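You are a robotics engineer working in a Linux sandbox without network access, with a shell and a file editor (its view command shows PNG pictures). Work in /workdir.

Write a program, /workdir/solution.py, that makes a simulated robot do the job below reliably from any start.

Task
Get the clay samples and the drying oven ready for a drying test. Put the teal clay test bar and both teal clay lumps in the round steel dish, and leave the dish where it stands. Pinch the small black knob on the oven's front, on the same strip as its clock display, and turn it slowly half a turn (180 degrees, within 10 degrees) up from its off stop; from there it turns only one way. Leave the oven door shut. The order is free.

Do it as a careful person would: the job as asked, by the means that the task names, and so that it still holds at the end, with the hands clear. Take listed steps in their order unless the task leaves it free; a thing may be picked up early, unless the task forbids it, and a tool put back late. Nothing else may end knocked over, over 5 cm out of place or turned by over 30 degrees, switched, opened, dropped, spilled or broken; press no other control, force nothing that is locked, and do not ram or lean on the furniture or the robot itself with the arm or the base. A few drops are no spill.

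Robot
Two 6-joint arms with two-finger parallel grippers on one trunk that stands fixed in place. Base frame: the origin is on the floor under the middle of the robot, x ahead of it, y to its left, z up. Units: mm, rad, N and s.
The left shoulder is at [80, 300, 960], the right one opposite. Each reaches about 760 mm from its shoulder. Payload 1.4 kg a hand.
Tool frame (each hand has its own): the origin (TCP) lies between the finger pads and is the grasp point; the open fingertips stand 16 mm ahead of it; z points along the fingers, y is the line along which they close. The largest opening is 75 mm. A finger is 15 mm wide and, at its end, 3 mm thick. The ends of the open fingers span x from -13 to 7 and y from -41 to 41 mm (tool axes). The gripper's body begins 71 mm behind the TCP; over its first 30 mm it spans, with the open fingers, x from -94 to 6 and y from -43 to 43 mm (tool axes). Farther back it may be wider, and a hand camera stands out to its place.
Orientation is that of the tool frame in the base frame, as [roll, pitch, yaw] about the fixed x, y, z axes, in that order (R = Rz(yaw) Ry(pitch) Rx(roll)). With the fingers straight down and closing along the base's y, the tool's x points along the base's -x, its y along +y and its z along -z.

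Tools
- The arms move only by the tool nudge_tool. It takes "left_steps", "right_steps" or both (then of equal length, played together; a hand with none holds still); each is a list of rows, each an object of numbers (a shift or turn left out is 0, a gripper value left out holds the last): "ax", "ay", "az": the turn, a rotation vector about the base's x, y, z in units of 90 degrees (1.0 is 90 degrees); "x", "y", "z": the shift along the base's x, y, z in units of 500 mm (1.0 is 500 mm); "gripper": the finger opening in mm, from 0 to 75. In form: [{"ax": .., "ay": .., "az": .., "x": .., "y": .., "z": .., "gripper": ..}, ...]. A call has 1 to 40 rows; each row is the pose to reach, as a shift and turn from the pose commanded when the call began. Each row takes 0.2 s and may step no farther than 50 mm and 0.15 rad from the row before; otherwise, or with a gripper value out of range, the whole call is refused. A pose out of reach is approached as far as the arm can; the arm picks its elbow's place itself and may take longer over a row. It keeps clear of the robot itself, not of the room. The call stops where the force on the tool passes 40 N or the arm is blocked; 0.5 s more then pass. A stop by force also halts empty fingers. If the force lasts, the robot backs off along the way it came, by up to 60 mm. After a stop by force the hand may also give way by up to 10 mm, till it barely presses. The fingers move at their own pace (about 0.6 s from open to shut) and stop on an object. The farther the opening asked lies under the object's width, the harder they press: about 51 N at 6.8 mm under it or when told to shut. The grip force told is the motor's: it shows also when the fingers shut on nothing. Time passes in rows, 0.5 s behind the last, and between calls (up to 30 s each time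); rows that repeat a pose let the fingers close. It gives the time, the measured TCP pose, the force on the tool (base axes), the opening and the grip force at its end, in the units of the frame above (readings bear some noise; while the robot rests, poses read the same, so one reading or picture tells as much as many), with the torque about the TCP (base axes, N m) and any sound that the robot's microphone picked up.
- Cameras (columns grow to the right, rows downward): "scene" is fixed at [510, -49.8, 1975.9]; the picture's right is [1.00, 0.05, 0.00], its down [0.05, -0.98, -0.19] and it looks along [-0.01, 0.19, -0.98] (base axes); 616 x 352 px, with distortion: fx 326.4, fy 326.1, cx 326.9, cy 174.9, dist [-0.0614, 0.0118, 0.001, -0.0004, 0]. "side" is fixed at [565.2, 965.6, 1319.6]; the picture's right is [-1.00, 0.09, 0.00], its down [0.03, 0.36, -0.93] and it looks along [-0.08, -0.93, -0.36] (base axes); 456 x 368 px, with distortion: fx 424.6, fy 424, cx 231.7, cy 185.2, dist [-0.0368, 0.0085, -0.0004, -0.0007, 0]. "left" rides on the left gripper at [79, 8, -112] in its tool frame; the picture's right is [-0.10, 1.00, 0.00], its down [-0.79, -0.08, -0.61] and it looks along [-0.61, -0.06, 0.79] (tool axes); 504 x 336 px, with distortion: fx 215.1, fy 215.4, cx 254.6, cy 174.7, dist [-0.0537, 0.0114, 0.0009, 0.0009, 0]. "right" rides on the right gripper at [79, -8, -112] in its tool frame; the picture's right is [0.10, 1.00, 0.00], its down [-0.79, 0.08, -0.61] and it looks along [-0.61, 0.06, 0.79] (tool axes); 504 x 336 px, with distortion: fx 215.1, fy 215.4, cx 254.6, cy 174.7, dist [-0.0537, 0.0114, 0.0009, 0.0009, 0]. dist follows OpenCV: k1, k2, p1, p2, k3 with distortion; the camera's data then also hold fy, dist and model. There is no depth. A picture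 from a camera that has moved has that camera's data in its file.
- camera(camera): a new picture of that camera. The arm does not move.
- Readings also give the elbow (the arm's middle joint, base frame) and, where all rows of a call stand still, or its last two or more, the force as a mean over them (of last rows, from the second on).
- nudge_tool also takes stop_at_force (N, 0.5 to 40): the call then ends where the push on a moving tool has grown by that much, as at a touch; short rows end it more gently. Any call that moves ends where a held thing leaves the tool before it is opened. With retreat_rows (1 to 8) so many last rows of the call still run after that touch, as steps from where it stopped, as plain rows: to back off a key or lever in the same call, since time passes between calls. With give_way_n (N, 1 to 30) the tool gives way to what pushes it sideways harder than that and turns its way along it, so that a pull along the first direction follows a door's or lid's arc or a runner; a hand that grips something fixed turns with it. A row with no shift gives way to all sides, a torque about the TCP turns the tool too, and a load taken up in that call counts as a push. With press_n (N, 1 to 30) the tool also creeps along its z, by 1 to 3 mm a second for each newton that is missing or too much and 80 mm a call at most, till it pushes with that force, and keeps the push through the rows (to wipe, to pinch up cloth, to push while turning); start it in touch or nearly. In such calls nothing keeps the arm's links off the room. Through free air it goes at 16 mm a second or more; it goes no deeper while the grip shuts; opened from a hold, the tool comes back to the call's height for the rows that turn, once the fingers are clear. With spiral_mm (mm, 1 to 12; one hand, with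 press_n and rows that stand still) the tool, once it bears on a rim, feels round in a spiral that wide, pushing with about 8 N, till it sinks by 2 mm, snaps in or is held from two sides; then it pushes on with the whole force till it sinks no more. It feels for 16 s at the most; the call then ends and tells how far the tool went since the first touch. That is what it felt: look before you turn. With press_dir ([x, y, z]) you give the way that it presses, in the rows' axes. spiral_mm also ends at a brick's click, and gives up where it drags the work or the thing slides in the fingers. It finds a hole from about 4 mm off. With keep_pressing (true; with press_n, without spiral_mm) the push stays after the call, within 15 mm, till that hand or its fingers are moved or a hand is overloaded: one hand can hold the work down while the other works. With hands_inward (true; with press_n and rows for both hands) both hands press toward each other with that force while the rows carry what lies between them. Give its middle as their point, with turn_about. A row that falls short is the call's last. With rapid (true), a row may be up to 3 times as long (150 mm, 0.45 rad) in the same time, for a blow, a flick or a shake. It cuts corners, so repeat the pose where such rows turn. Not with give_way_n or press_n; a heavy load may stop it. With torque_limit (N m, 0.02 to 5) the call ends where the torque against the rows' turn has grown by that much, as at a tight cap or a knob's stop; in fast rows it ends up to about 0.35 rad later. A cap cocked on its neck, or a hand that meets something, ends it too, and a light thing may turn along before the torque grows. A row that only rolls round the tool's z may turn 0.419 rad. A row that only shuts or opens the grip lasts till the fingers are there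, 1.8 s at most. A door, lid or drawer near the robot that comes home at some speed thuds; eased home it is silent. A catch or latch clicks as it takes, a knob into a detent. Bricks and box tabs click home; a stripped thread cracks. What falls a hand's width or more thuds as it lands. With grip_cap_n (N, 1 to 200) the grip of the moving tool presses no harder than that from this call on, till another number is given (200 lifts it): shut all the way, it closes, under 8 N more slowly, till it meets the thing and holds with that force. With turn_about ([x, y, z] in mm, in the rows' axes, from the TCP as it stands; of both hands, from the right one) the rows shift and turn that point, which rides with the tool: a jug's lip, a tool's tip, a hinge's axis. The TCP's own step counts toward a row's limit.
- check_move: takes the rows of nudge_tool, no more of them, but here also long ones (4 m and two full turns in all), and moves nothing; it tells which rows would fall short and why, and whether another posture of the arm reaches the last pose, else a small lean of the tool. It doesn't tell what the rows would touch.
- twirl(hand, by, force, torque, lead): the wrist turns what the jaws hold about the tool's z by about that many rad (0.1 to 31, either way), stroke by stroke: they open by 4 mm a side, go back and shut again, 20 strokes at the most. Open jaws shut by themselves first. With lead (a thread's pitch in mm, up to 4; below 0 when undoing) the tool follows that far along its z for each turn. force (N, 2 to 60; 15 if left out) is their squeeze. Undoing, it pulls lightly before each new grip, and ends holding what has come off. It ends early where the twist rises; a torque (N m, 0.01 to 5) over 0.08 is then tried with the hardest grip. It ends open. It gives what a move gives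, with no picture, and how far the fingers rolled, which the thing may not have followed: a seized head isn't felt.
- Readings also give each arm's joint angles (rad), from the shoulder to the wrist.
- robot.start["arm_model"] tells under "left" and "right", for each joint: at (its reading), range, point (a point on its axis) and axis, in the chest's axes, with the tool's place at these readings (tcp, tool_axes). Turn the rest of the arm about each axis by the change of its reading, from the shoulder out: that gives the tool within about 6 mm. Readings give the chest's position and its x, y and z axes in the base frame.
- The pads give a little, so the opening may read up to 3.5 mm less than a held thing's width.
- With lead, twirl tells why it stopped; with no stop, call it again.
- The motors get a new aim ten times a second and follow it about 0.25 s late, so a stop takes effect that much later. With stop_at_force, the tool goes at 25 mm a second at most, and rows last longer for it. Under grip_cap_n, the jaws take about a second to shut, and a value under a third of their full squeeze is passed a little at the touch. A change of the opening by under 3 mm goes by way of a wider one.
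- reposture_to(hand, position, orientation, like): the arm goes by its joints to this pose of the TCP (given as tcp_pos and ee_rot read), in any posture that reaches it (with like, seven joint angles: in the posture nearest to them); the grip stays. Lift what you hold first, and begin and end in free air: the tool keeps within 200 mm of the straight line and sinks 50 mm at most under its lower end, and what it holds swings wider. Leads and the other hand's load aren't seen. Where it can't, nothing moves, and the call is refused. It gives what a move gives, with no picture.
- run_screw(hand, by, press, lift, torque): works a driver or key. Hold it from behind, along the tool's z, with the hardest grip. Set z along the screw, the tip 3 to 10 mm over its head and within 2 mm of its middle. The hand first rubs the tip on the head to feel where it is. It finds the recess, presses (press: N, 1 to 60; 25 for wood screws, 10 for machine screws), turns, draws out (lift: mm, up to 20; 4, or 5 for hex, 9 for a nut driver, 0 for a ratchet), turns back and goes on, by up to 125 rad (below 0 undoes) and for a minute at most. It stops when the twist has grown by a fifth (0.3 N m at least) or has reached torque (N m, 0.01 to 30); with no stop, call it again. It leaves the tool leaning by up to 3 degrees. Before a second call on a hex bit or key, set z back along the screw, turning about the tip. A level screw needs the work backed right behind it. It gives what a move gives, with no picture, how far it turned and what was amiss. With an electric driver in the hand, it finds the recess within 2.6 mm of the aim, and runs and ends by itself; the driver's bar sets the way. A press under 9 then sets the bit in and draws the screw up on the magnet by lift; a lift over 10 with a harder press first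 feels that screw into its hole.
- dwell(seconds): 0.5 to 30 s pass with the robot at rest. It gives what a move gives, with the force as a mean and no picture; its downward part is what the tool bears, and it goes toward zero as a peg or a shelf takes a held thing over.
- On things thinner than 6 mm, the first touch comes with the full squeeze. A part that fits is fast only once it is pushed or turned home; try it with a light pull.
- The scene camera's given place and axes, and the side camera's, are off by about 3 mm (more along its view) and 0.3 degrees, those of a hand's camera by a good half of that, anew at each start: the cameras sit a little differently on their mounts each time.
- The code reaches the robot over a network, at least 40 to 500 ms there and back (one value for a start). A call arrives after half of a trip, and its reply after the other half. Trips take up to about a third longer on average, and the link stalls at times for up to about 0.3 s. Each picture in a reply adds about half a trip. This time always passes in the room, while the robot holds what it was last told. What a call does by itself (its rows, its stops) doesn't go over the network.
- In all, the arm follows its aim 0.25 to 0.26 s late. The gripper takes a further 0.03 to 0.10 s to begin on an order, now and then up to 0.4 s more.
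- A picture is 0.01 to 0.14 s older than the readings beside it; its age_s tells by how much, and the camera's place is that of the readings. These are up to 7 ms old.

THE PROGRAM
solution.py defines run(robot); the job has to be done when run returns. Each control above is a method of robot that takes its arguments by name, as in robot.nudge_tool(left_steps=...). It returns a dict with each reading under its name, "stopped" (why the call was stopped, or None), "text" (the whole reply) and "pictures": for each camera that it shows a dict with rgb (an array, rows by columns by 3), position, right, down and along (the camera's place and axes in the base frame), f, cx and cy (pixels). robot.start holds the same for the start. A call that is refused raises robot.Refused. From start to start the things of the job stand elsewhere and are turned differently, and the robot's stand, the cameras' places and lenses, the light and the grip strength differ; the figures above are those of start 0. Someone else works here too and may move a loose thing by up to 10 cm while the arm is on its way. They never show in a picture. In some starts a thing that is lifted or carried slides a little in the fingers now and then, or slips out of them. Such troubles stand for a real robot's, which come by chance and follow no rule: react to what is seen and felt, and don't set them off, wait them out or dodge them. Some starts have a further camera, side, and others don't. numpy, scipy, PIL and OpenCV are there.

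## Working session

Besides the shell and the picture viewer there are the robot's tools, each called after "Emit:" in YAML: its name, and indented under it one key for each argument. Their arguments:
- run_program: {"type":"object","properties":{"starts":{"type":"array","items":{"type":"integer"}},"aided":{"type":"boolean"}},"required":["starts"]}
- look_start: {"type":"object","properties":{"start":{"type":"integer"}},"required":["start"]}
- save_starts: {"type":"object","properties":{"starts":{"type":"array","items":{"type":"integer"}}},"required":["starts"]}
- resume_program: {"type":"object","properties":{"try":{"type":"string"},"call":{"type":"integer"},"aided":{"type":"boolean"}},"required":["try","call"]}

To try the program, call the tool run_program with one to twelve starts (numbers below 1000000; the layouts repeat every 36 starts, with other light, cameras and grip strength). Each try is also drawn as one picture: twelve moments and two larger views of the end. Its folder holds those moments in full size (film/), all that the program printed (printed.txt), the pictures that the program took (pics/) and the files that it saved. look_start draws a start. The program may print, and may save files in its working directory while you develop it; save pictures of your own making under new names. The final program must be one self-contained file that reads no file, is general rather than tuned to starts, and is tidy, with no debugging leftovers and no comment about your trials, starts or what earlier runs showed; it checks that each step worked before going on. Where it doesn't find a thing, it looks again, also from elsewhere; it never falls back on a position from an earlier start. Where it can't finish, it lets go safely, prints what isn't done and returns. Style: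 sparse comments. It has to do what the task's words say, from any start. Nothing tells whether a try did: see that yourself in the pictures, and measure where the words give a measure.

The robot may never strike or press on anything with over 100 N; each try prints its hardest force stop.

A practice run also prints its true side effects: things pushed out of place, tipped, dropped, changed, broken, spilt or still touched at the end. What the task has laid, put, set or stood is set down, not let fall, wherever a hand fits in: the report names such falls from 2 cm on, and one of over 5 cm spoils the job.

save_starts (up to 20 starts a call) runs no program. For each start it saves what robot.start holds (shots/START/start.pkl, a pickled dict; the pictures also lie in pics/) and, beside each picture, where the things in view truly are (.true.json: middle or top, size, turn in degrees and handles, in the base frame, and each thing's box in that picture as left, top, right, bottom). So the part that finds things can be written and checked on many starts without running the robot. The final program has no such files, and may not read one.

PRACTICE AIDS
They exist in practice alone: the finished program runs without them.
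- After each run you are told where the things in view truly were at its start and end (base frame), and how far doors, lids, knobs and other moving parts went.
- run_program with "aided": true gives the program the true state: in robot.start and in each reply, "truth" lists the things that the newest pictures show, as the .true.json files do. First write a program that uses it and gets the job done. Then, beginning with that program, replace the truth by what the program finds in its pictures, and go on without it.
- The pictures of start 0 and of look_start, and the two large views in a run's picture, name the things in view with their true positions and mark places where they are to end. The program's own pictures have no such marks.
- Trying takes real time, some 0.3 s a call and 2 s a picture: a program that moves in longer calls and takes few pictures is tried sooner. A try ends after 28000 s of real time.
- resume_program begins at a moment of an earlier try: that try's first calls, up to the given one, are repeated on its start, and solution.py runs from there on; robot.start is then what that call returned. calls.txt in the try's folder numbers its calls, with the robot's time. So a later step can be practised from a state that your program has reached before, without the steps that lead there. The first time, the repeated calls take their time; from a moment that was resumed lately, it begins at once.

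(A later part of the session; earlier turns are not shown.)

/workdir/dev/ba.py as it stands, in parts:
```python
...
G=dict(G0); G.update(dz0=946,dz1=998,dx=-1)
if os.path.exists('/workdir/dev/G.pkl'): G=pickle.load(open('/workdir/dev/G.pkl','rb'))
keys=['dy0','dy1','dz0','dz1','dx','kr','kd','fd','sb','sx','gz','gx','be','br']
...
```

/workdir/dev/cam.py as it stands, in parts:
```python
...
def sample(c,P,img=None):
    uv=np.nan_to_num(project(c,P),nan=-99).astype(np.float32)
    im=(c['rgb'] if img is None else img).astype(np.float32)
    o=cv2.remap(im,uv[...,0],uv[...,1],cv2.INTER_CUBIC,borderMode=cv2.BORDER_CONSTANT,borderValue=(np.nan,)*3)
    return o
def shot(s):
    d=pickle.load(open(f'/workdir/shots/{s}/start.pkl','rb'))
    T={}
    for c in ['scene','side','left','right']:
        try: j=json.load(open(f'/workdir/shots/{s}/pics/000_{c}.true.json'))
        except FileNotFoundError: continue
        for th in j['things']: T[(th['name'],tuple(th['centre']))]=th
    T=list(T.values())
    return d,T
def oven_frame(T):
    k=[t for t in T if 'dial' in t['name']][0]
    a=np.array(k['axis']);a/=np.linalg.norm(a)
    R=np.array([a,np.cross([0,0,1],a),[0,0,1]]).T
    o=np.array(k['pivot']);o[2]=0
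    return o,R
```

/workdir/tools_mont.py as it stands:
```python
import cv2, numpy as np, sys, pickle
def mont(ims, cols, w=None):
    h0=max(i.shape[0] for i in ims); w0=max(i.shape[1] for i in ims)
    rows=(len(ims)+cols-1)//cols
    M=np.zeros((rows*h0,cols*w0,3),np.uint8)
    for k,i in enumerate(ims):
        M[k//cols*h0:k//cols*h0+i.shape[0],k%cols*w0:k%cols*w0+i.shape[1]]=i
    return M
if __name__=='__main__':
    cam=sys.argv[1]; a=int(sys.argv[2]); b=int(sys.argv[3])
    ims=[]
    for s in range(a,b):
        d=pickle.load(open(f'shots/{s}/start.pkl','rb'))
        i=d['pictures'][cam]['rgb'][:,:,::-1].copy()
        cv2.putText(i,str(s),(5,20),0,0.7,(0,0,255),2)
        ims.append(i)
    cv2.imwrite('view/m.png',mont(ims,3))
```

Emit:
save_starts:
  starts: [40,41,42,43,44,45,46,47,48,49,50,51,52,53,54,55,56,57,58,59]

```text
shots/40: start.pkl, pics/000_scene.true.json, pics/000_right.true.json, pics/000_left.true.json, pics/000_side.true.json
shots/41: start.pkl, pics/000_scene.true.json, pics/000_right.true.json, pics/000_left.true.json, pics/000_side.true.json
shots/42: start.pkl, pics/000_scene.true.json, pics/000_right.true.json, pics/000_left.true.json, pics/000_side.true.json
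shots/43: start.pkl, pics/000_scene.true.json, pics/000_right.true.json, pics/000_left.true.json, pics/000_side.true.json
shots/44: start.pkl, pics/000_scene.true.json, pics/000_right.true.json, pics/000_left.true.json, pics/000_side.true.json
shots/45: start.pkl, pics/000_scene.true.json, pics/000_right.true.json, pics/000_left.true.json, pics/000_side.true.json
shots/46: start.pkl, pics/000_scene.true.json, pics/000_right.true.json, pics/000_left.true.json, pics/000_side.true.json
shots/47: start.pkl, pics/000_scene.true.json, pics/000_right.true.json, pics/000_left.true.json, pics/000_side.true.json
shots/48: start.pkl, pics/000_scene.true.json, pics/000_right.true.json, pics/000_left.true.json, pics/000_side.true.json
shots/49: start.pkl, pics/000_scene.true.json, pics/000_right.true.json, pics/000_left.true.json, pics/000_side.true.json
shots/50: start.pkl, pics/000_scene.true.json, pics/000_right.true.json, pics/000_left.true.json, pics/000_side.true.json
shots/51: start.pkl, pics/000_scene.true.json, pics/000_right.true.json, pics/000_left.true.json, pics/000_side.true.json
shots/52: start.pkl, pics/000_scene.true.json, pics/000_right.true.json, pics/000_left.true.json, pics/000_side.true.json
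shots/53: start.pkl, pics/000_scene.true.json, pics/000_right.true.json, pics/000_left.true.json, pics/000_side.true.json
shots/54: start.pkl, pics/000_scene.true.json, pics/000_right.true.json, pics/000_left.true.json, pics/000_side.true.json
shots/55: start.pkl, pics/000_scene.true.json, pics/000_right.true.json, pics/000_left.true.json, pics/000_side.true.json
shots/56: start.pkl, pics/000_scene.true.json, pics/000_right.true.json, pics/000_left.true.json, pics/000_side.true.json
shots/57: start.pkl, pics/000_scene.true.json, pics/000_right.true.json, pics/000_left.true.json, pics/000_side.true.json
shots/58: start.pkl, pics/000_scene.true.json, pics/000_right.true.json, pics/000_left.true.json, pics/000_side.true.json
shots/59: start.pkl, pics/000_scene.true.json, pics/000_right.true.json, pics/000_left.true.json, pics/000_side.true.json
```

Emit:
save_starts:
  starts: [60,61,62,63,64,65,66,67,68,69,70,71,74,110,146,182,102,138,86,88]

```text
shots/60: start.pkl, pics/000_scene.true.json, pics/000_right.true.json, pics/000_left.true.json, pics/000_side.true.json
shots/61: start.pkl, pics/000_scene.true.json, pics/000_right.true.json, pics/000_left.true.json, pics/000_side.true.json
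shots/62: start.pkl, pics/000_scene.true.json, pics/000_right.true.json, pics/000_left.true.json, pics/000_side.true.json
shots/63: start.pkl, pics/000_scene.true.json, pics/000_right.true.json, pics/000_left.true.json, pics/000_side.true.json
shots/64: start.pkl, pics/000_scene.true.json, pics/000_right.true.json, pics/000_left.true.json, pics/000_side.true.json
shots/65: start.pkl, pics/000_scene.true.json, pics/000_right.true.json, pics/000_left.true.json, pics/000_side.true.json
shots/66: start.pkl, pics/000_scene.true.json, pics/000_right.true.json, pics/000_left.true.json, pics/000_side.true.json
shots/67: start.pkl, pics/000_scene.true.json, pics/000_right.true.json, pics/000_left.true.json, pics/000_side.true.json
shots/68: start.pkl, pics/000_scene.true.json, pics/000_right.true.json, pics/000_left.true.json, pics/000_side.true.json
shots/69: start.pkl, pics/000_scene.true.json, pics/000_right.true.json, pics/000_left.true.json, pics/000_side.true.json
shots/70: start.pkl, pics/000_scene.true.json, pics/000_right.true.json, pics/000_left.true.json, pics/000_side.true.json
shots/71: start.pkl, pics/000_scene.true.json, pics/000_right.true.json, pics/000_left.true.json, pics/000_side.true.json
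shots/74: start.pkl, pics/000_scene.true.json, pics/000_right.true.json, pics/000_left.true.json, pics/000_side.true.json
shots/110: start.pkl, pics/000_scene.true.json, pics/000_right.true.json, pics/000_left.true.json, pics/000_side.true.json
shots/146: start.pkl, pics/000_scene.true.json, pics/000_right.true.json, pics/000_left.true.json, pics/000_side.true.json
shots/182: start.pkl, pics/000_scene.true.json, pics/000_right.true.json, pics/000_left.true.json, pics/000_side.true.json
shots/102: start.pkl, pics/000_scene.true.json, pics/000_right.true.json, pics/000_left.true.json, pics/000_side.true.json
shots/138: start.pkl, pics/000_scene.true.json, pics/000_right.true.json, pics/000_left.true.json, pics/000_side.true.json
shots/86: start.pkl, pics/000_scene.true.json, pics/000_right.true.json, pics/000_left.true.json, pics/000_side.true.json
shots/88: start.pkl, pics/000_scene.true.json, pics/000_right.true.json, pics/000_left.true.json, pics/000_side.true.json
```

```bash
cd /workdir; python3 - <<'E'
import sys,os; sys.path.insert(0,'/workdir/dev'); sys.path.insert(0,'/workdir')
from cam import *
from tools_mont import mont
np.set_printoptions(precision=2,suppress=True,linewidth=170)
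S=sorted(int(s) for s in os.listdir('shots'))
U,V=np.meshgrid(np.arange(760,-200,-2.),np.arange(70,-260,-2.))
ims=[];rows=[]
for s in S:
    d,T=shot(s); o,R=oven_frame(T); c=d['pictures']['scene']
    if 'side' not in d['pictures']: print(s,'no side')
    W=lambda P:np.array(P,float)@R.T+o
    b=[t for t in T if 'bar' in t['name']][0]; l=[t for t in T if 'lump' in t['name']]
    f=lambda P:np.nanmedian(sample(c,np.array(P,float)[None]+np.random.default_rng(0).uniform(-4,4,(1,30,3)))[0],0)
    door=f(W([-10,350,1080])); cb=f(np.array(b['centre'])+[0,0,12]); cl=f(np.array(l[0]['centre'])+[0,0,10])
    rows.append(np.r_[s,door,cb,cl,np.log(cb/door),np.log(cl/door)])
    im=np.nan_to_num(sample(c,W(np.stack([V,U,0*U+912],-1)))).clip(0,255).astype(np.uint8)[:,:,::-1].copy()
    cv2.putText(im,str(s),(3,14),0,.5,(0,0,255)); ims.append(im)
rows=np.array(rows)
for a in (10,13):
    X=np.c_[rows[:,a+1]-rows[:,a],rows[:,a+2]-rows[:,a],rows[:,a]]; print(np.nanpercentile(X,[0,5,50,95,100],axis=0).T)
print(np.nanpercentile(np.c_[np.log(rows[:,2]/rows[:,1]),np.log(rows[:,3]/rows[:,1]),rows[:,1]],[0,5,50,95,100],axis=0).T)
cv2.imwrite('view/m.png',mont(ims[40:],4))
E
```

```text
[[ 0.02  0.06  0.09  0.12  0.12]
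 [-0.06  0.04  0.08  0.12  0.15]
 [-1.01 -0.56 -0.37 -0.18 -0.09]]
[[ 0.05  0.06  0.12  0.15  0.16]
 [-0.05  0.05  0.1   0.14  0.15]
 [-1.06 -1.02 -0.43 -0.19 -0.15]]
[[ -0.09  -0.06   0.     0.1    0.13]
 [ -0.23  -0.16  -0.06   0.09   0.16]
 [102.97 108.27 131.21 159.87 249.94]]
```

View /workdir/view/m.png

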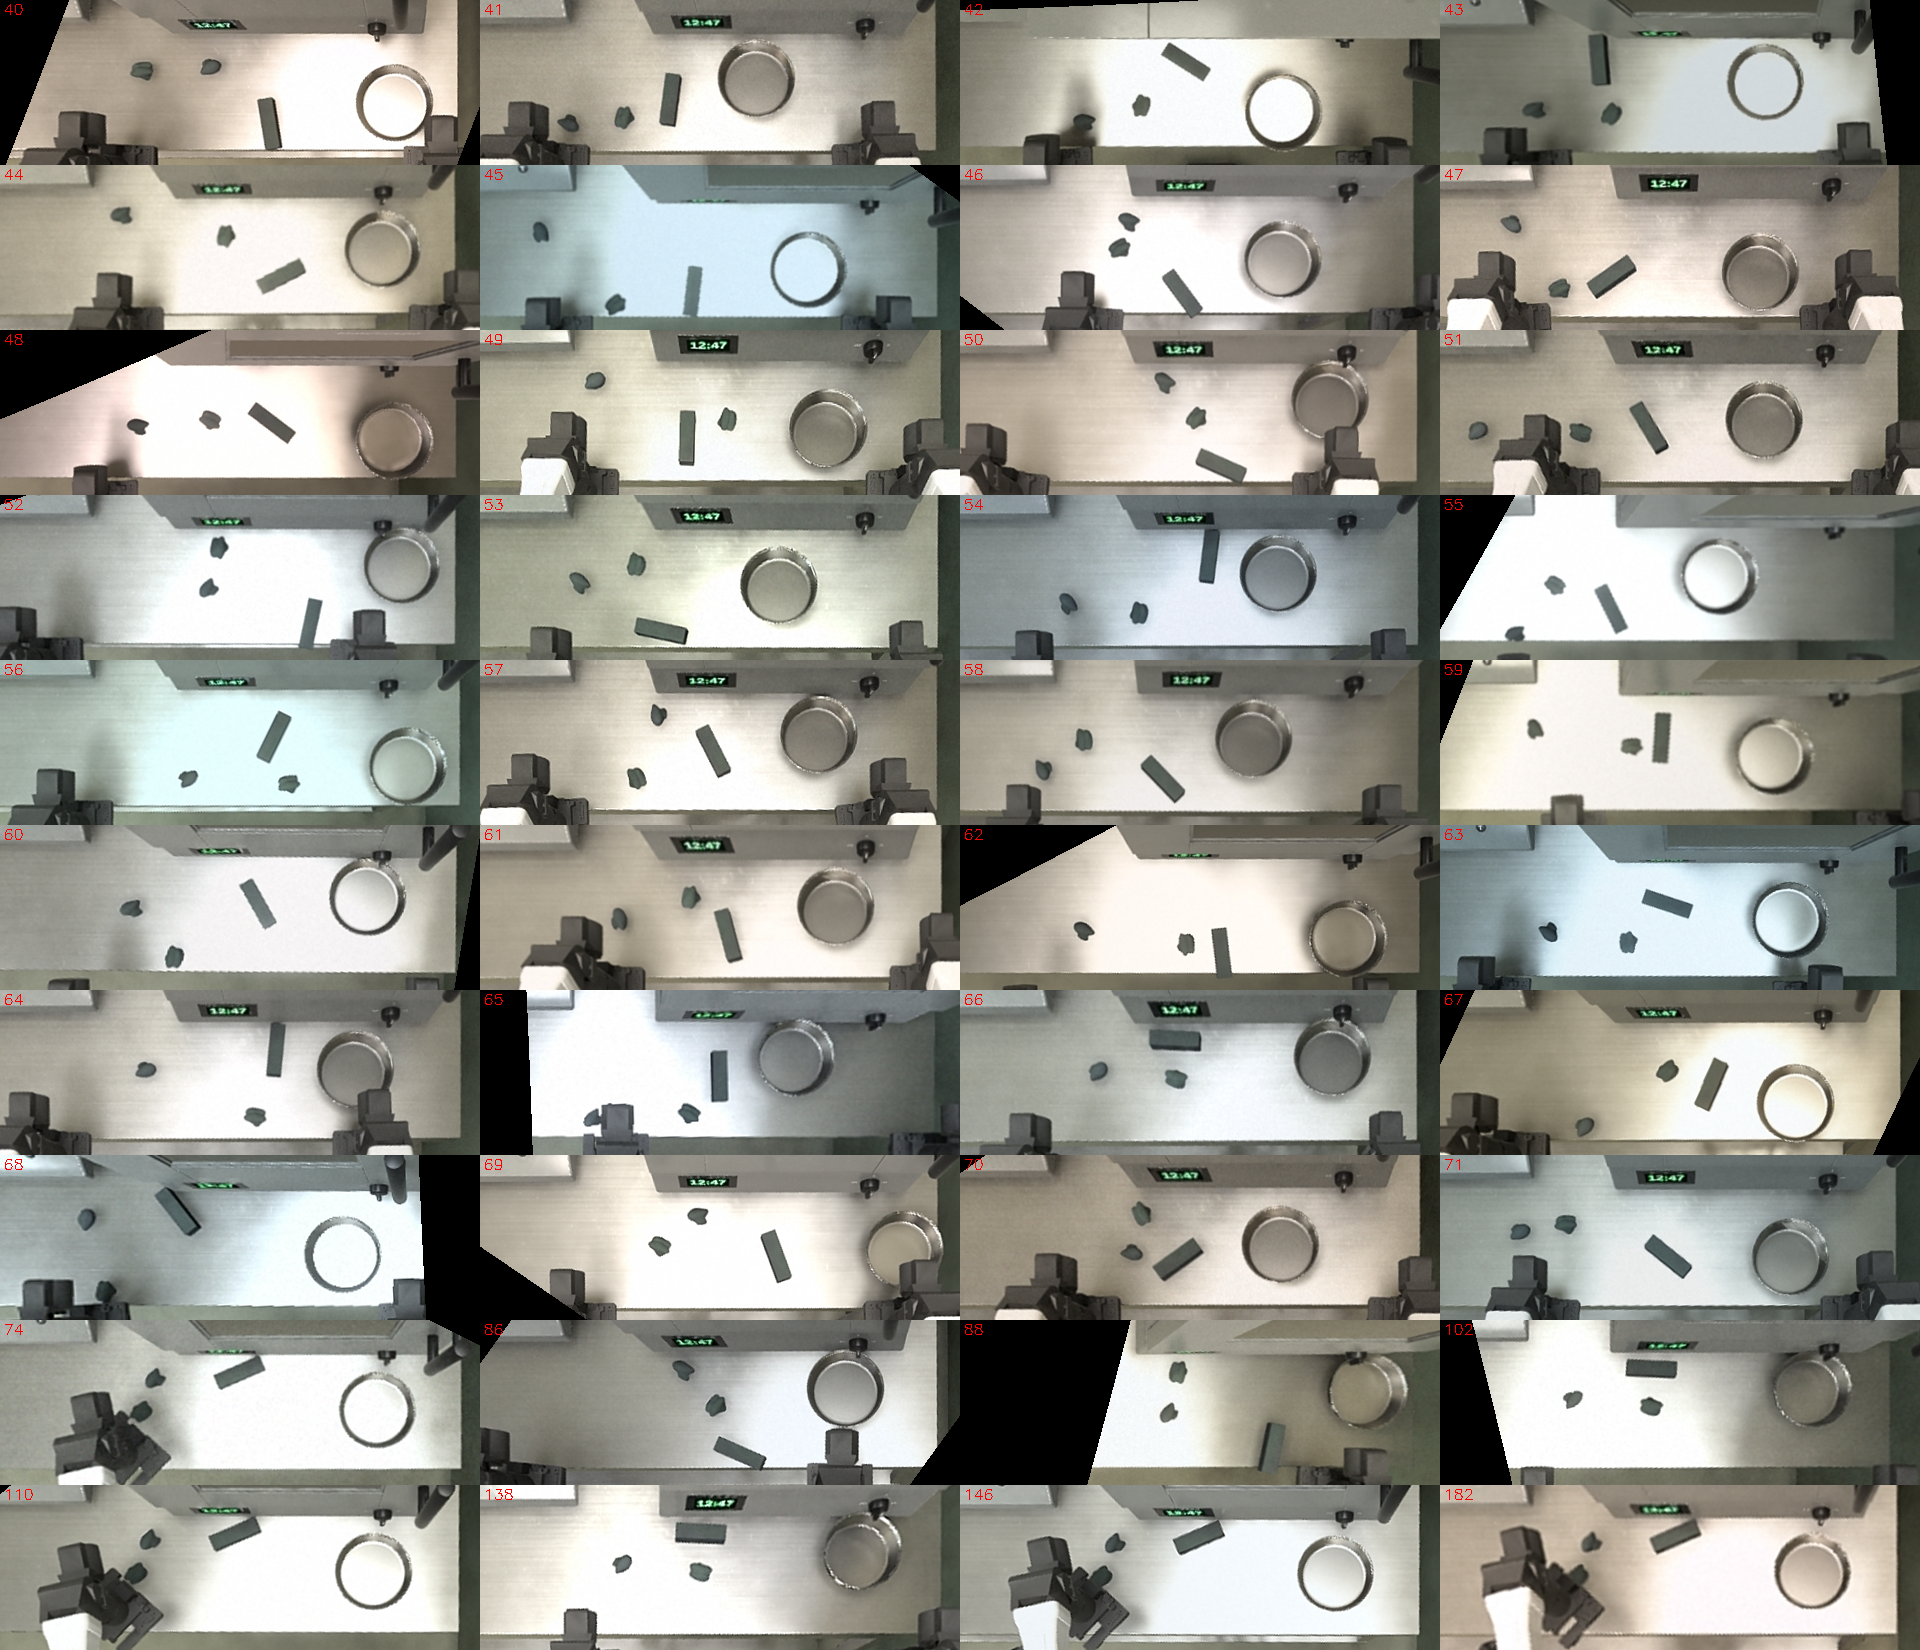

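```bash
mkdir -p /workdir/src; cd /workdir; cat > src/1_geometry.py <<'E'
"""Puts the clay bar and both lumps in the steel dish and turns the oven's knob half a turn."""
import itertools

import cv2
import numpy as np
from scipy.spatial.transform import Rotation

rad = np.radians
X, Y, Z = np.eye(3)
HANDS = ("left", "right")
LUMPS = ("first lump", "second lump")
CLAY = ("bar",) + LUMPS

# The workplace in the oven's frame: origin on the floor under the knob's root, x into the oven.
BENCH_Z, BENCH_FRONT, BENCH_END, WALL_Y = 900.0, -227.0, -158.6, -355.0
KNOB_Z, KNOB_R, KNOB_BODY, KNOB_FIN = 972.0, 16.6, 15.2, 25.4
STRIP = ((0, 600), (-85, 405), (900, 1028))
DOOR = ((-10, 600), (-85, 405), (1028, 1490))
HANDLE = ((-71, 0), (-55, -35), (1158, 1354))
SCALE = ((20, 450), (560, 900), (900, 1010))
KNOB = ((-KNOB_FIN, 0), (-KNOB_R, KNOB_R), (KNOB_Z - KNOB_R, KNOB_Z + KNOB_R))
BENCH = ((BENCH_FRONT, 600), (BENCH_END, 2000), (0, BENCH_Z))
BAR_HALF = np.array([50.0, 15.0, 12.5])
LUMP_R, LUMP_H = 21.0, 25.0
DISH_R, DISH_FLOOR_R, DISH_H, DISH_FLOOR = 74.0, 62.0, 42.0, 2.0

# Joints in this order: azimuth, shoulder, elbow, wrist pitch, wrist swing, roll.
UPPER, FORE, BEND, WRIST, SHOULDER = 264.0, 252.3, 0.2402, 73.8, 20.0
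WRIST_TO_TCP = np.array([44.1, 0.0, 166.5])
ARM_BASE = {"left": np.array([60.0, 300.0, 960.0]), "right": np.array([60.0, -300.0, 960.0])}
Q_LOW = np.array([-2.4, -1.4, 0.52, -1.43, -1.43, -1.93])
Q_HIGH = np.array([2.4, 1.95, 2.9, 1.43, 1.43, 1.93])
PINCH = np.array([-1.0, 0.0, 8.0])
OPEN = 75.0


def rot(axis, angle):
    """Rotation matrices about a unit axis for an array of angles."""
    k = np.cross(np.eye(3), axis)
    a = np.asarray(angle, float)[..., None, None]
    return np.eye(3) + np.sin(a) * k + (1 - np.cos(a)) * (k @ k)


def apply(R, v):
    return (R @ np.asarray(v, float)[..., None])[..., 0]


def turn_between(R0, R1):
    return Rotation.from_matrix(R1 @ np.swapaxes(R0, -1, -2)).as_rotvec()


def wrap(angle, period=2 * np.pi):
    return (angle + period / 2) % period - period / 2


def grid(*axes):
    return [a.ravel() for a in np.meshgrid(*axes, indexing="ij")]


def corners(*spans):
    return np.array(list(itertools.product(*spans)), float)


def ring(radius, z, n):
    a = np.arange(n) * 2 * np.pi / n
    return np.c_[radius * np.cos(a), radius * np.sin(a), np.full(n, z)]


def tool(heading, tilt, lean=0.0):
    """Fingers down, tilted towards the heading, then leant sideways about the heading."""
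    return rot(Z, heading) @ rot(X, lean) @ rot(Y, np.pi - np.asarray(tilt))


def links(hand, q):
    """Elbow, wrist pitch joint, wrist centre, and the axes of the link between the last two."""
    az, q2, q3, q4 = np.moveaxis(q, -1, 0)[:4]
    out = apply(rot(Z, az), X)

    def along(a):
        return out * np.sin(a)[..., None] + Z * np.cos(a)[..., None]

    elbow = ARM_BASE[hand] + SHOULDER * out + UPPER * along(q2)
    pitch = elbow + FORE * along(q2 + q3 - BEND)
    return elbow, pitch, pitch + WRIST * along(q2 + q3 + q4), rot(Z, az) @ rot(Y, q2 + q3 + q4)


def forward(hand, q):
    _, _, centre, axes = links(hand, q)
    R = axes @ rot(X, -q[..., 4]) @ rot(Z, q[..., 5])
    return centre + apply(R, WRIST_TO_TCP), R


def inverse(hand, p, R):
    """Joints for tool poses; nan where out of reach."""
    w = p - apply(R, WRIST_TO_TCP) - ARM_BASE[hand]
    az = np.arctan2(w[..., 1], w[..., 0])
    A = rot(Z, -az) @ R
    swing = np.arcsin(np.clip(A[..., 1, 2], -1, 1))
    pitch = np.arctan2(A[..., 0, 2], A[..., 2, 2]) % (2 * np.pi)
    B = rot(X, swing) @ rot(Y, -pitch) @ A
    r = np.hypot(w[..., 0], w[..., 1]) - SHOULDER - WRIST * np.sin(pitch)
    h = w[..., 2] - WRIST * np.cos(pitch)
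    c = (r * r + h * h - UPPER**2 - FORE**2) / (2 * UPPER * FORE)
    e = np.arccos(np.where(abs(c) <= 1, c, np.nan))
    q2 = np.arctan2(r, h) - np.arctan2(FORE * np.sin(e), UPPER + FORE * np.cos(e))
    return np.stack([az, q2, e + BEND, pitch - q2 - e - BEND, swing,
                     np.arctan2(B[..., 1, 0], B[..., 0, 0])], -1)


def joint_room(q):
    return np.nan_to_num(np.minimum(q - Q_LOW, Q_HIGH - q), nan=-1.0).min(-1)


# A finger's outline in the tool frame: x, z and its thickness there.
FINGER = np.array([[7, 16, 3], [-5, 16, 3], [7, 4, 4], [-16, 5, 4], [7, -9, 6], [-30, -9, 6],
                   [7, -21, 12], [7, -33, 17], [-48, -26, 10], [7, -45, 23], [-66, -40, 13],
                   [7, -65, 23], [-40, -65, 23], [-80, -50, 12], [-94, -57, 12], [-94, -66, 12]], float)
# The rest of the hand as spheres: x, y, z, radius.
BODY = np.array([[x, y, z, 3] for x in (-91, 3) for y in (-41, 0, 41) for z in (-68, -90)]
                + [[-44, 0, z, 31] for z in (-100, -130, -160, -190)] + [[-84, 0, -102, 14]]
                + [[x, 4, -120, 8] for x in (0, 20, 40, 60)]
                + [[x, y, z, 1] for x, z in ((70, -119), (88, -105), (103, -124), (84, -138))
                   for y in (-4, 20)], float)


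def finger_points(width, side):
    x, z, thick = FINGER.T
    return np.r_[np.c_[x, np.full_like(x, side * width / 2), z], np.c_[x, side * (width / 2 + thick), z]]


def arm_spheres(hand, q, width):
    """Centres (..., n, 3) and radii of the spheres that cover an arm, and how sure each place is."""
    p, R = forward(hand, q)
    elbow, pitch, centre, axes = links(hand, q)
    body = BODY[:, :3] * (1, 1 if hand == "left" else -1, 1)
    local = np.r_[finger_points(width, 1), finger_points(width, -1), body]
    motor = [centre + apply(axes, (x, 0, 0)) for x in (-55, -70)]
    arm = np.stack(motor + [pitch] + [pitch + f * (elbow - pitch) for f in (0.25, 0.5, 0.75, 1)], -2)
    points = np.concatenate([p[..., None, :] + local @ np.swapaxes(R, -1, -2), arm], -2)
    radii = np.r_[np.zeros(4 * len(FINGER)), BODY[:, 3], 44, 42, 48, 45, 45, 50, 55]
    doubt = np.r_[1 + 0.055 * np.hypot(local[:, 0], local[:, 2] - 10), np.full(7, 12.0)]
    return points, radii, doubt


def box_distance(P, box):
    d = np.stack([np.maximum(lo - P[..., i], P[..., i] - hi) for i, (lo, hi) in enumerate(box)])
    return np.linalg.norm(np.maximum(d, 0), axis=0) + np.minimum(d.max(0), 0)


def into(P, place):
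    """Points in the frame of something that stands at (x, y, yaw)."""
    return (P - (place[0], place[1], 0)) @ rot(Z, place[2])


def out_of(P, place):
    return np.asarray(P, float) @ rot(Z, place[2]).T + (place[0], place[1], 0)


def thing_distance(P, name, place):
    """Distance of points to the dish's wall or to a piece of clay."""
    if name == "bar":
        return box_distance(into(P, place), ((-50, 50), (-15, 15), (BENCH_Z, BENCH_Z + 26)))
    r, h = np.hypot(P[..., 0] - place[0], P[..., 1] - place[1]), P[..., 2] - BENCH_Z
    if name == "dish":
        slope = DISH_R - DISH_FLOOR_R
        f = np.clip(((r - DISH_FLOOR_R) * slope + h * DISH_H) / (slope**2 + DISH_H**2), 0, 1)
        return np.hypot(r - DISH_FLOOR_R - f * slope, h - f * DISH_H) - 1
    return np.hypot(np.maximum(r - LUMP_R + LUMP_H / 2, 0), h - LUMP_H / 2) - LUMP_H / 2 - 1


def room_distance(P, oven, boxes):
    P = into(P, oven)
    return np.minimum.reduce([box_distance(P, b) for b in boxes] + [P[..., 1] - WALL_Y])
E
cat > dev/common.py <<'E'
import sys,glob,os,pickle,json
sys.path.insert(0,'/workdir/dev'); sys.path.insert(0,'/workdir')
import numpy as np
np.set_printoptions(precision=2,suppress=True,linewidth=170)
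from cam import shot
from tools_mont import mont
SRC='\n\n'.join(open(f).read() for f in sorted(glob.glob('/workdir/src/*.py')))
exec(compile(SRC,'SRC','exec'))
def truth_places(T):
    out={};k=0
    for t in T:
        c=t['centre']
        if 'dial' in t['name']: out['oven']=np.array([t['pivot'][0],t['pivot'][1],np.arctan2(t['axis'][1],t['axis'][0])])
        elif 'test bar' in t['name']: out['bar']=np.array([c[0],c[1],np.radians(t['yaw'])])
        elif 'dish' in t['name']: out['dish']=np.array([c[0],c[1],0.])
        elif 'lump' in t['name']: out[LUMPS[k]]=np.array([c[0],c[1],0.]); k+=1
    return out
ALL=sorted(int(s) for s in os.listdir('/workdir/shots'))
E
cat > dev/feas.py <<'E'
from common import *
def slack(hand,q,w,W,skip):
    P,r,d=arm_spheres(hand,q,w)
    D=room_distance(P,W['oven'],[STRIP,DOOR,HANDLE,SCALE,KNOB,BENCH])
    for n in W:
        if n not in skip and n!='oven': D=np.minimum(D,thing_distance(P,n,W[n]))
    return (D-r-d).min(-1)
def low(R,w):
    f=np.r_[finger_points(w,1),finger_points(w,-1)]-PINCH
    return -(f@np.swapaxes(R,-1,-2))[...,2].min(-1)
for s in range(36):
    W=truth_places(shot(s)[1]); line=f'{s:2d} '
    for n in CLAY+('dish',):
        line+=f'| {n[:3]} '
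        for hand in HANDS:
            if n=='bar':
                flip,mis,t,l,a=grid([0,np.pi],rad([0]),rad(np.arange(-20,56,2.5)),rad(np.arange(-30,31,5)),[-30,-15,0,15,30]); h=W[n][2]+flip+mis; w=55
            else:
                h,t,l,a=grid(rad(np.arange(-120,121,10)),rad(np.arange(-20,56,2.5)),rad(np.arange(-20,21,10)),[0.]); w=65 if n!='dish' else 50
            R=tool(h,t,l); g=np.c_[W[n][0]+a*np.cos(W[n][2]),W[n][1]+a*np.sin(W[n][2]),BENCH_Z+2.5+low(R,w)+(3 if n=='dish' else 0)]
            q=inverse(hand,g-apply(R,PINCH),R); ok=joint_room(q)>0
            if not ok.any(): line+='      -      '; continue
            sl=slack(hand,q[ok],w,W,[n] if n!='dish' else []); c=np.degrees(abs(l[ok]))+abs(a[ok])*.2+np.maximum(-sl,0)*5+np.degrees(t[ok])*.01
            k=np.argmin(c); line+=f't{np.degrees(t[ok][k]):3.0f} l{np.degrees(abs(l[ok][k])):2.0f} s{min(sl[k],0):3.0f} '
    print(line)
E
cd dev; python3 feas.py
```

```text
 0 | bar t 42 l 0 s  0       -      | fir t-20 l 0 s  0       -      | sec t 28 l 0 s  0       -      | dis t 42 l 0 s  0 t 45 l 0 s  0 
 1 | bar t 40 l 0 s  0 t 55 l15 s  0 | fir t 32 l 0 s  0       -      | sec t-20 l 0 s  0       -      | dis t 45 l 0 s  0 t 30 l 0 s  0 
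 2 | bar t 42 l20 s  0       -      | fir t-20 l 0 s  0       -      | sec t-10 l 0 s  0       -      | dis t-18 l 0 s  0       -      
 3 | bar t 32 l 0 s  0 t 50 l 0 s  0 | fir t 35 l 0 s  0       -      | sec t 38 l 0 s  0       -      | dis t 48 l 0 s  0 t 28 l 0 s  0 
 4 | bar t 30 l 0 s  0 t 32 l 0 s  0 | fir t 32 l 0 s  0       -      | sec t 38 l 0 s  0       -      | dis       -      t-18 l 0 s  0 
 5 | bar t 30 l 0 s  0 t 55 l 0 s  0 | fir t-20 l 0 s  0 t 55 l 0 s  0 | sec t-20 l 0 s  0       -      | dis t 53 l 0 s  0 t 35 l 0 s  0 
 6 | bar       -      t 53 l10 s  0 | fir t-20 l 0 s  0 t 53 l 0 s  0 | sec t-20 l 0 s  0       -      | dis t 50 l 0 s  0 t-18 l 0 s  0 
 7 | bar t 45 l 0 s  0       -      | fir t-20 l 0 s  0 t 55 l20 s  0 | sec t-20 l 0 s  0       -      | dis       -      t 32 l 0 s  0 
 8 | bar t 35 l 0 s  0 t-20 l25 s  0 | fir t 38 l 0 s  0       -      | sec t 40 l 0 s  0       -      | dis       -      t 28 l 0 s  0 
 9 | bar t 25 l 0 s  0 t 42 l 0 s  0 | fir t-20 l 0 s  0 t 53 l 0 s  0 | sec t 35 l 0 s  0       -      | dis       -      t 22 l 0 s  0 
10 | bar t 18 l 0 s  0 t 40 l 0 s  0 | fir t 28 l 0 s  0       -      | sec t 38 l 0 s  0       -      | dis t 45 l 0 s  0 t 30 l 0 s  0 
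11 | bar t 22 l 0 s  0       -      | fir t-20 l 0 s  0       -      | sec t 38 l 0 s  0       -      | dis t 53 l 0 s  0 t-18 l 0 s  0 
12 | bar       -      t 40 l 0 s  0 | fir t 30 l 0 s  0 t 53 l 0 s  0 | sec t-20 l 0 s  0       -      | dis       -      t-18 l 0 s  0 
13 | bar t 22 l 0 s  0 t 55 l 0 s  0 | fir t 38 l 0 s  0 t 42 l 0 s  0 | sec t 40 l 0 s  0       -      | dis t 55 l10 s -3 t-18 l 0 s  0 
14 | bar t 42 l20 s  0 t 12 l 0 s  0 | fir t 48 l 0 s  0 t 35 l 0 s  0 | sec t 55 l10 s -2 t 55 l10 s -2 | dis       -      t 30 l 0 s  0 
15 | bar t 32 l 0 s  0 t 55 l 0 s  0 | fir t-20 l 0 s  0       -      | sec t 28 l 0 s  0       -      | dis t 48 l 0 s  0 t 32 l 0 s  0 
16 | bar t 55 l 5 s  0 t 10 l 0 s  0 | fir t 55 l20 s  0 t 53 l10 s  0 | sec t 38 l 0 s  0 t 38 l 0 s  0 | dis       -      t 38 l 0 s  0 
17 | bar t-20 l10 s  0 t 55 l10 s  0 | fir t 45 l 0 s  0       -      | sec t 35 l 0 s  0       -      | dis t 55 l20 s -4 t 42 l 0 s  0 
18 | bar t 53 l10 s  0 t 55 l25 s -0 | fir t 28 l 0 s  0       -      | sec t 28 l 0 s  0       -      | dis       -      t 45 l 0 s  0 
19 | bar t 35 l 0 s  0 t 53 l 0 s  0 | fir t 35 l 0 s  0       -      | sec t-20 l 0 s  0       -      | dis       -      t 45 l 0 s  0 
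20 | bar t 53 l 0 s  0 t 50 l 0 s  0 | fir t 40 l 0 s  0 t-20 l 0 s  0 | sec t-20 l 0 s  0 t 40 l 0 s  0 | dis       -      t-18 l 0 s  0 
21 | bar t 55 l 5 s  0 t 40 l 0 s  0 | fir t-20 l 0 s  0 t 50 l 0 s  0 | sec t 48 l 0 s  0       -      | dis       -      t 30 l 0 s  0 
22 | bar t 48 l10 s  0 t 48 l 0 s  0 | fir t 40 l 0 s  0       -      | sec t 28 l 0 s  0       -      | dis       -      t 42 l 0 s  0 
23 | bar t 35 l 0 s  0 t 55 l25 s  0 | fir t 28 l 0 s  0       -      | sec t 35 l 0 s  0       -      | dis t 48 l 0 s  0 t 30 l 0 s  0 
24 | bar t 55 l25 s  0 t 53 l 0 s  0 | fir t-20 l 0 s  0 t 55 l 0 s  0 | sec t 35 l 0 s  0       -      | dis       -      t 42 l 0 s  0 
25 | bar t 30 l 0 s  0 t 45 l 0 s  0 | fir t 35 l 0 s  0       -      | sec t 22 l 0 s  0       -      | dis       -      t 30 l 0 s  0 
26 | bar t 50 l 0 s  0 t 32 l 0 s  0 | fir t 35 l 0 s  0 t 40 l 0 s  0 | sec t 28 l 0 s  0       -      | dis       -      t 25 l 0 s  0 
27 | bar       -      t 50 l10 s  0 | fir t 28 l 0 s  0 t 38 l 0 s  0 | sec t 20 l 0 s  0       -      | dis       -      t 22 l 0 s  0 
28 | bar t 55 l30 s  0 t 42 l 0 s  0 | fir t 38 l 0 s  0 t-20 l 0 s  0 | sec t 32 l 0 s  0       -      | dis       -      t 25 l 0 s  0 
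29 | bar t 35 l 0 s  0 t 55 l 0 s  0 | fir t-20 l 0 s  0 t 48 l 0 s  0 | sec t-20 l 0 s  0       -      | dis t 53 l 0 s  0 t 42 l 0 s  0 
30 | bar       -            -      | fir t 42 l 0 s  0       -      | sec t 40 l 0 s  0       -      | dis       -      t 42 l 0 s  0 
31 | bar t 48 l 0 s  0 t 40 l 0 s  0 | fir t 42 l 0 s  0 t 45 l 0 s  0 | sec t-20 l 0 s  0 t 50 l 0 s  0 | dis       -      t-18 l 0 s  0 
32 | bar t 53 l 5 s  0       -      | fir t-20 l 0 s  0       -      | sec t 35 l 0 s  0       -      | dis       -      t 22 l 0 s  0 
33 | bar t 53 l15 s  0 t 30 l 0 s  0 | fir t 28 l 0 s  0       -      | sec t 48 l 0 s  0       -      | dis       -      t-18 l 0 s  0 
34 | bar t 25 l 0 s  0       -      | fir t 40 l 0 s  0       -      | sec t-20 l 0 s  0       -      | dis t 48 l 0 s  0 t 32 l 0 s  0 
35 | bar t-20 l15 s  0 t 45 l 0 s  0 | fir t 32 l 0 s  0       -      | sec t 30 l 0 s  0       -      | dis t 55 l20 s -4 t-18 l 0 s  0 
```

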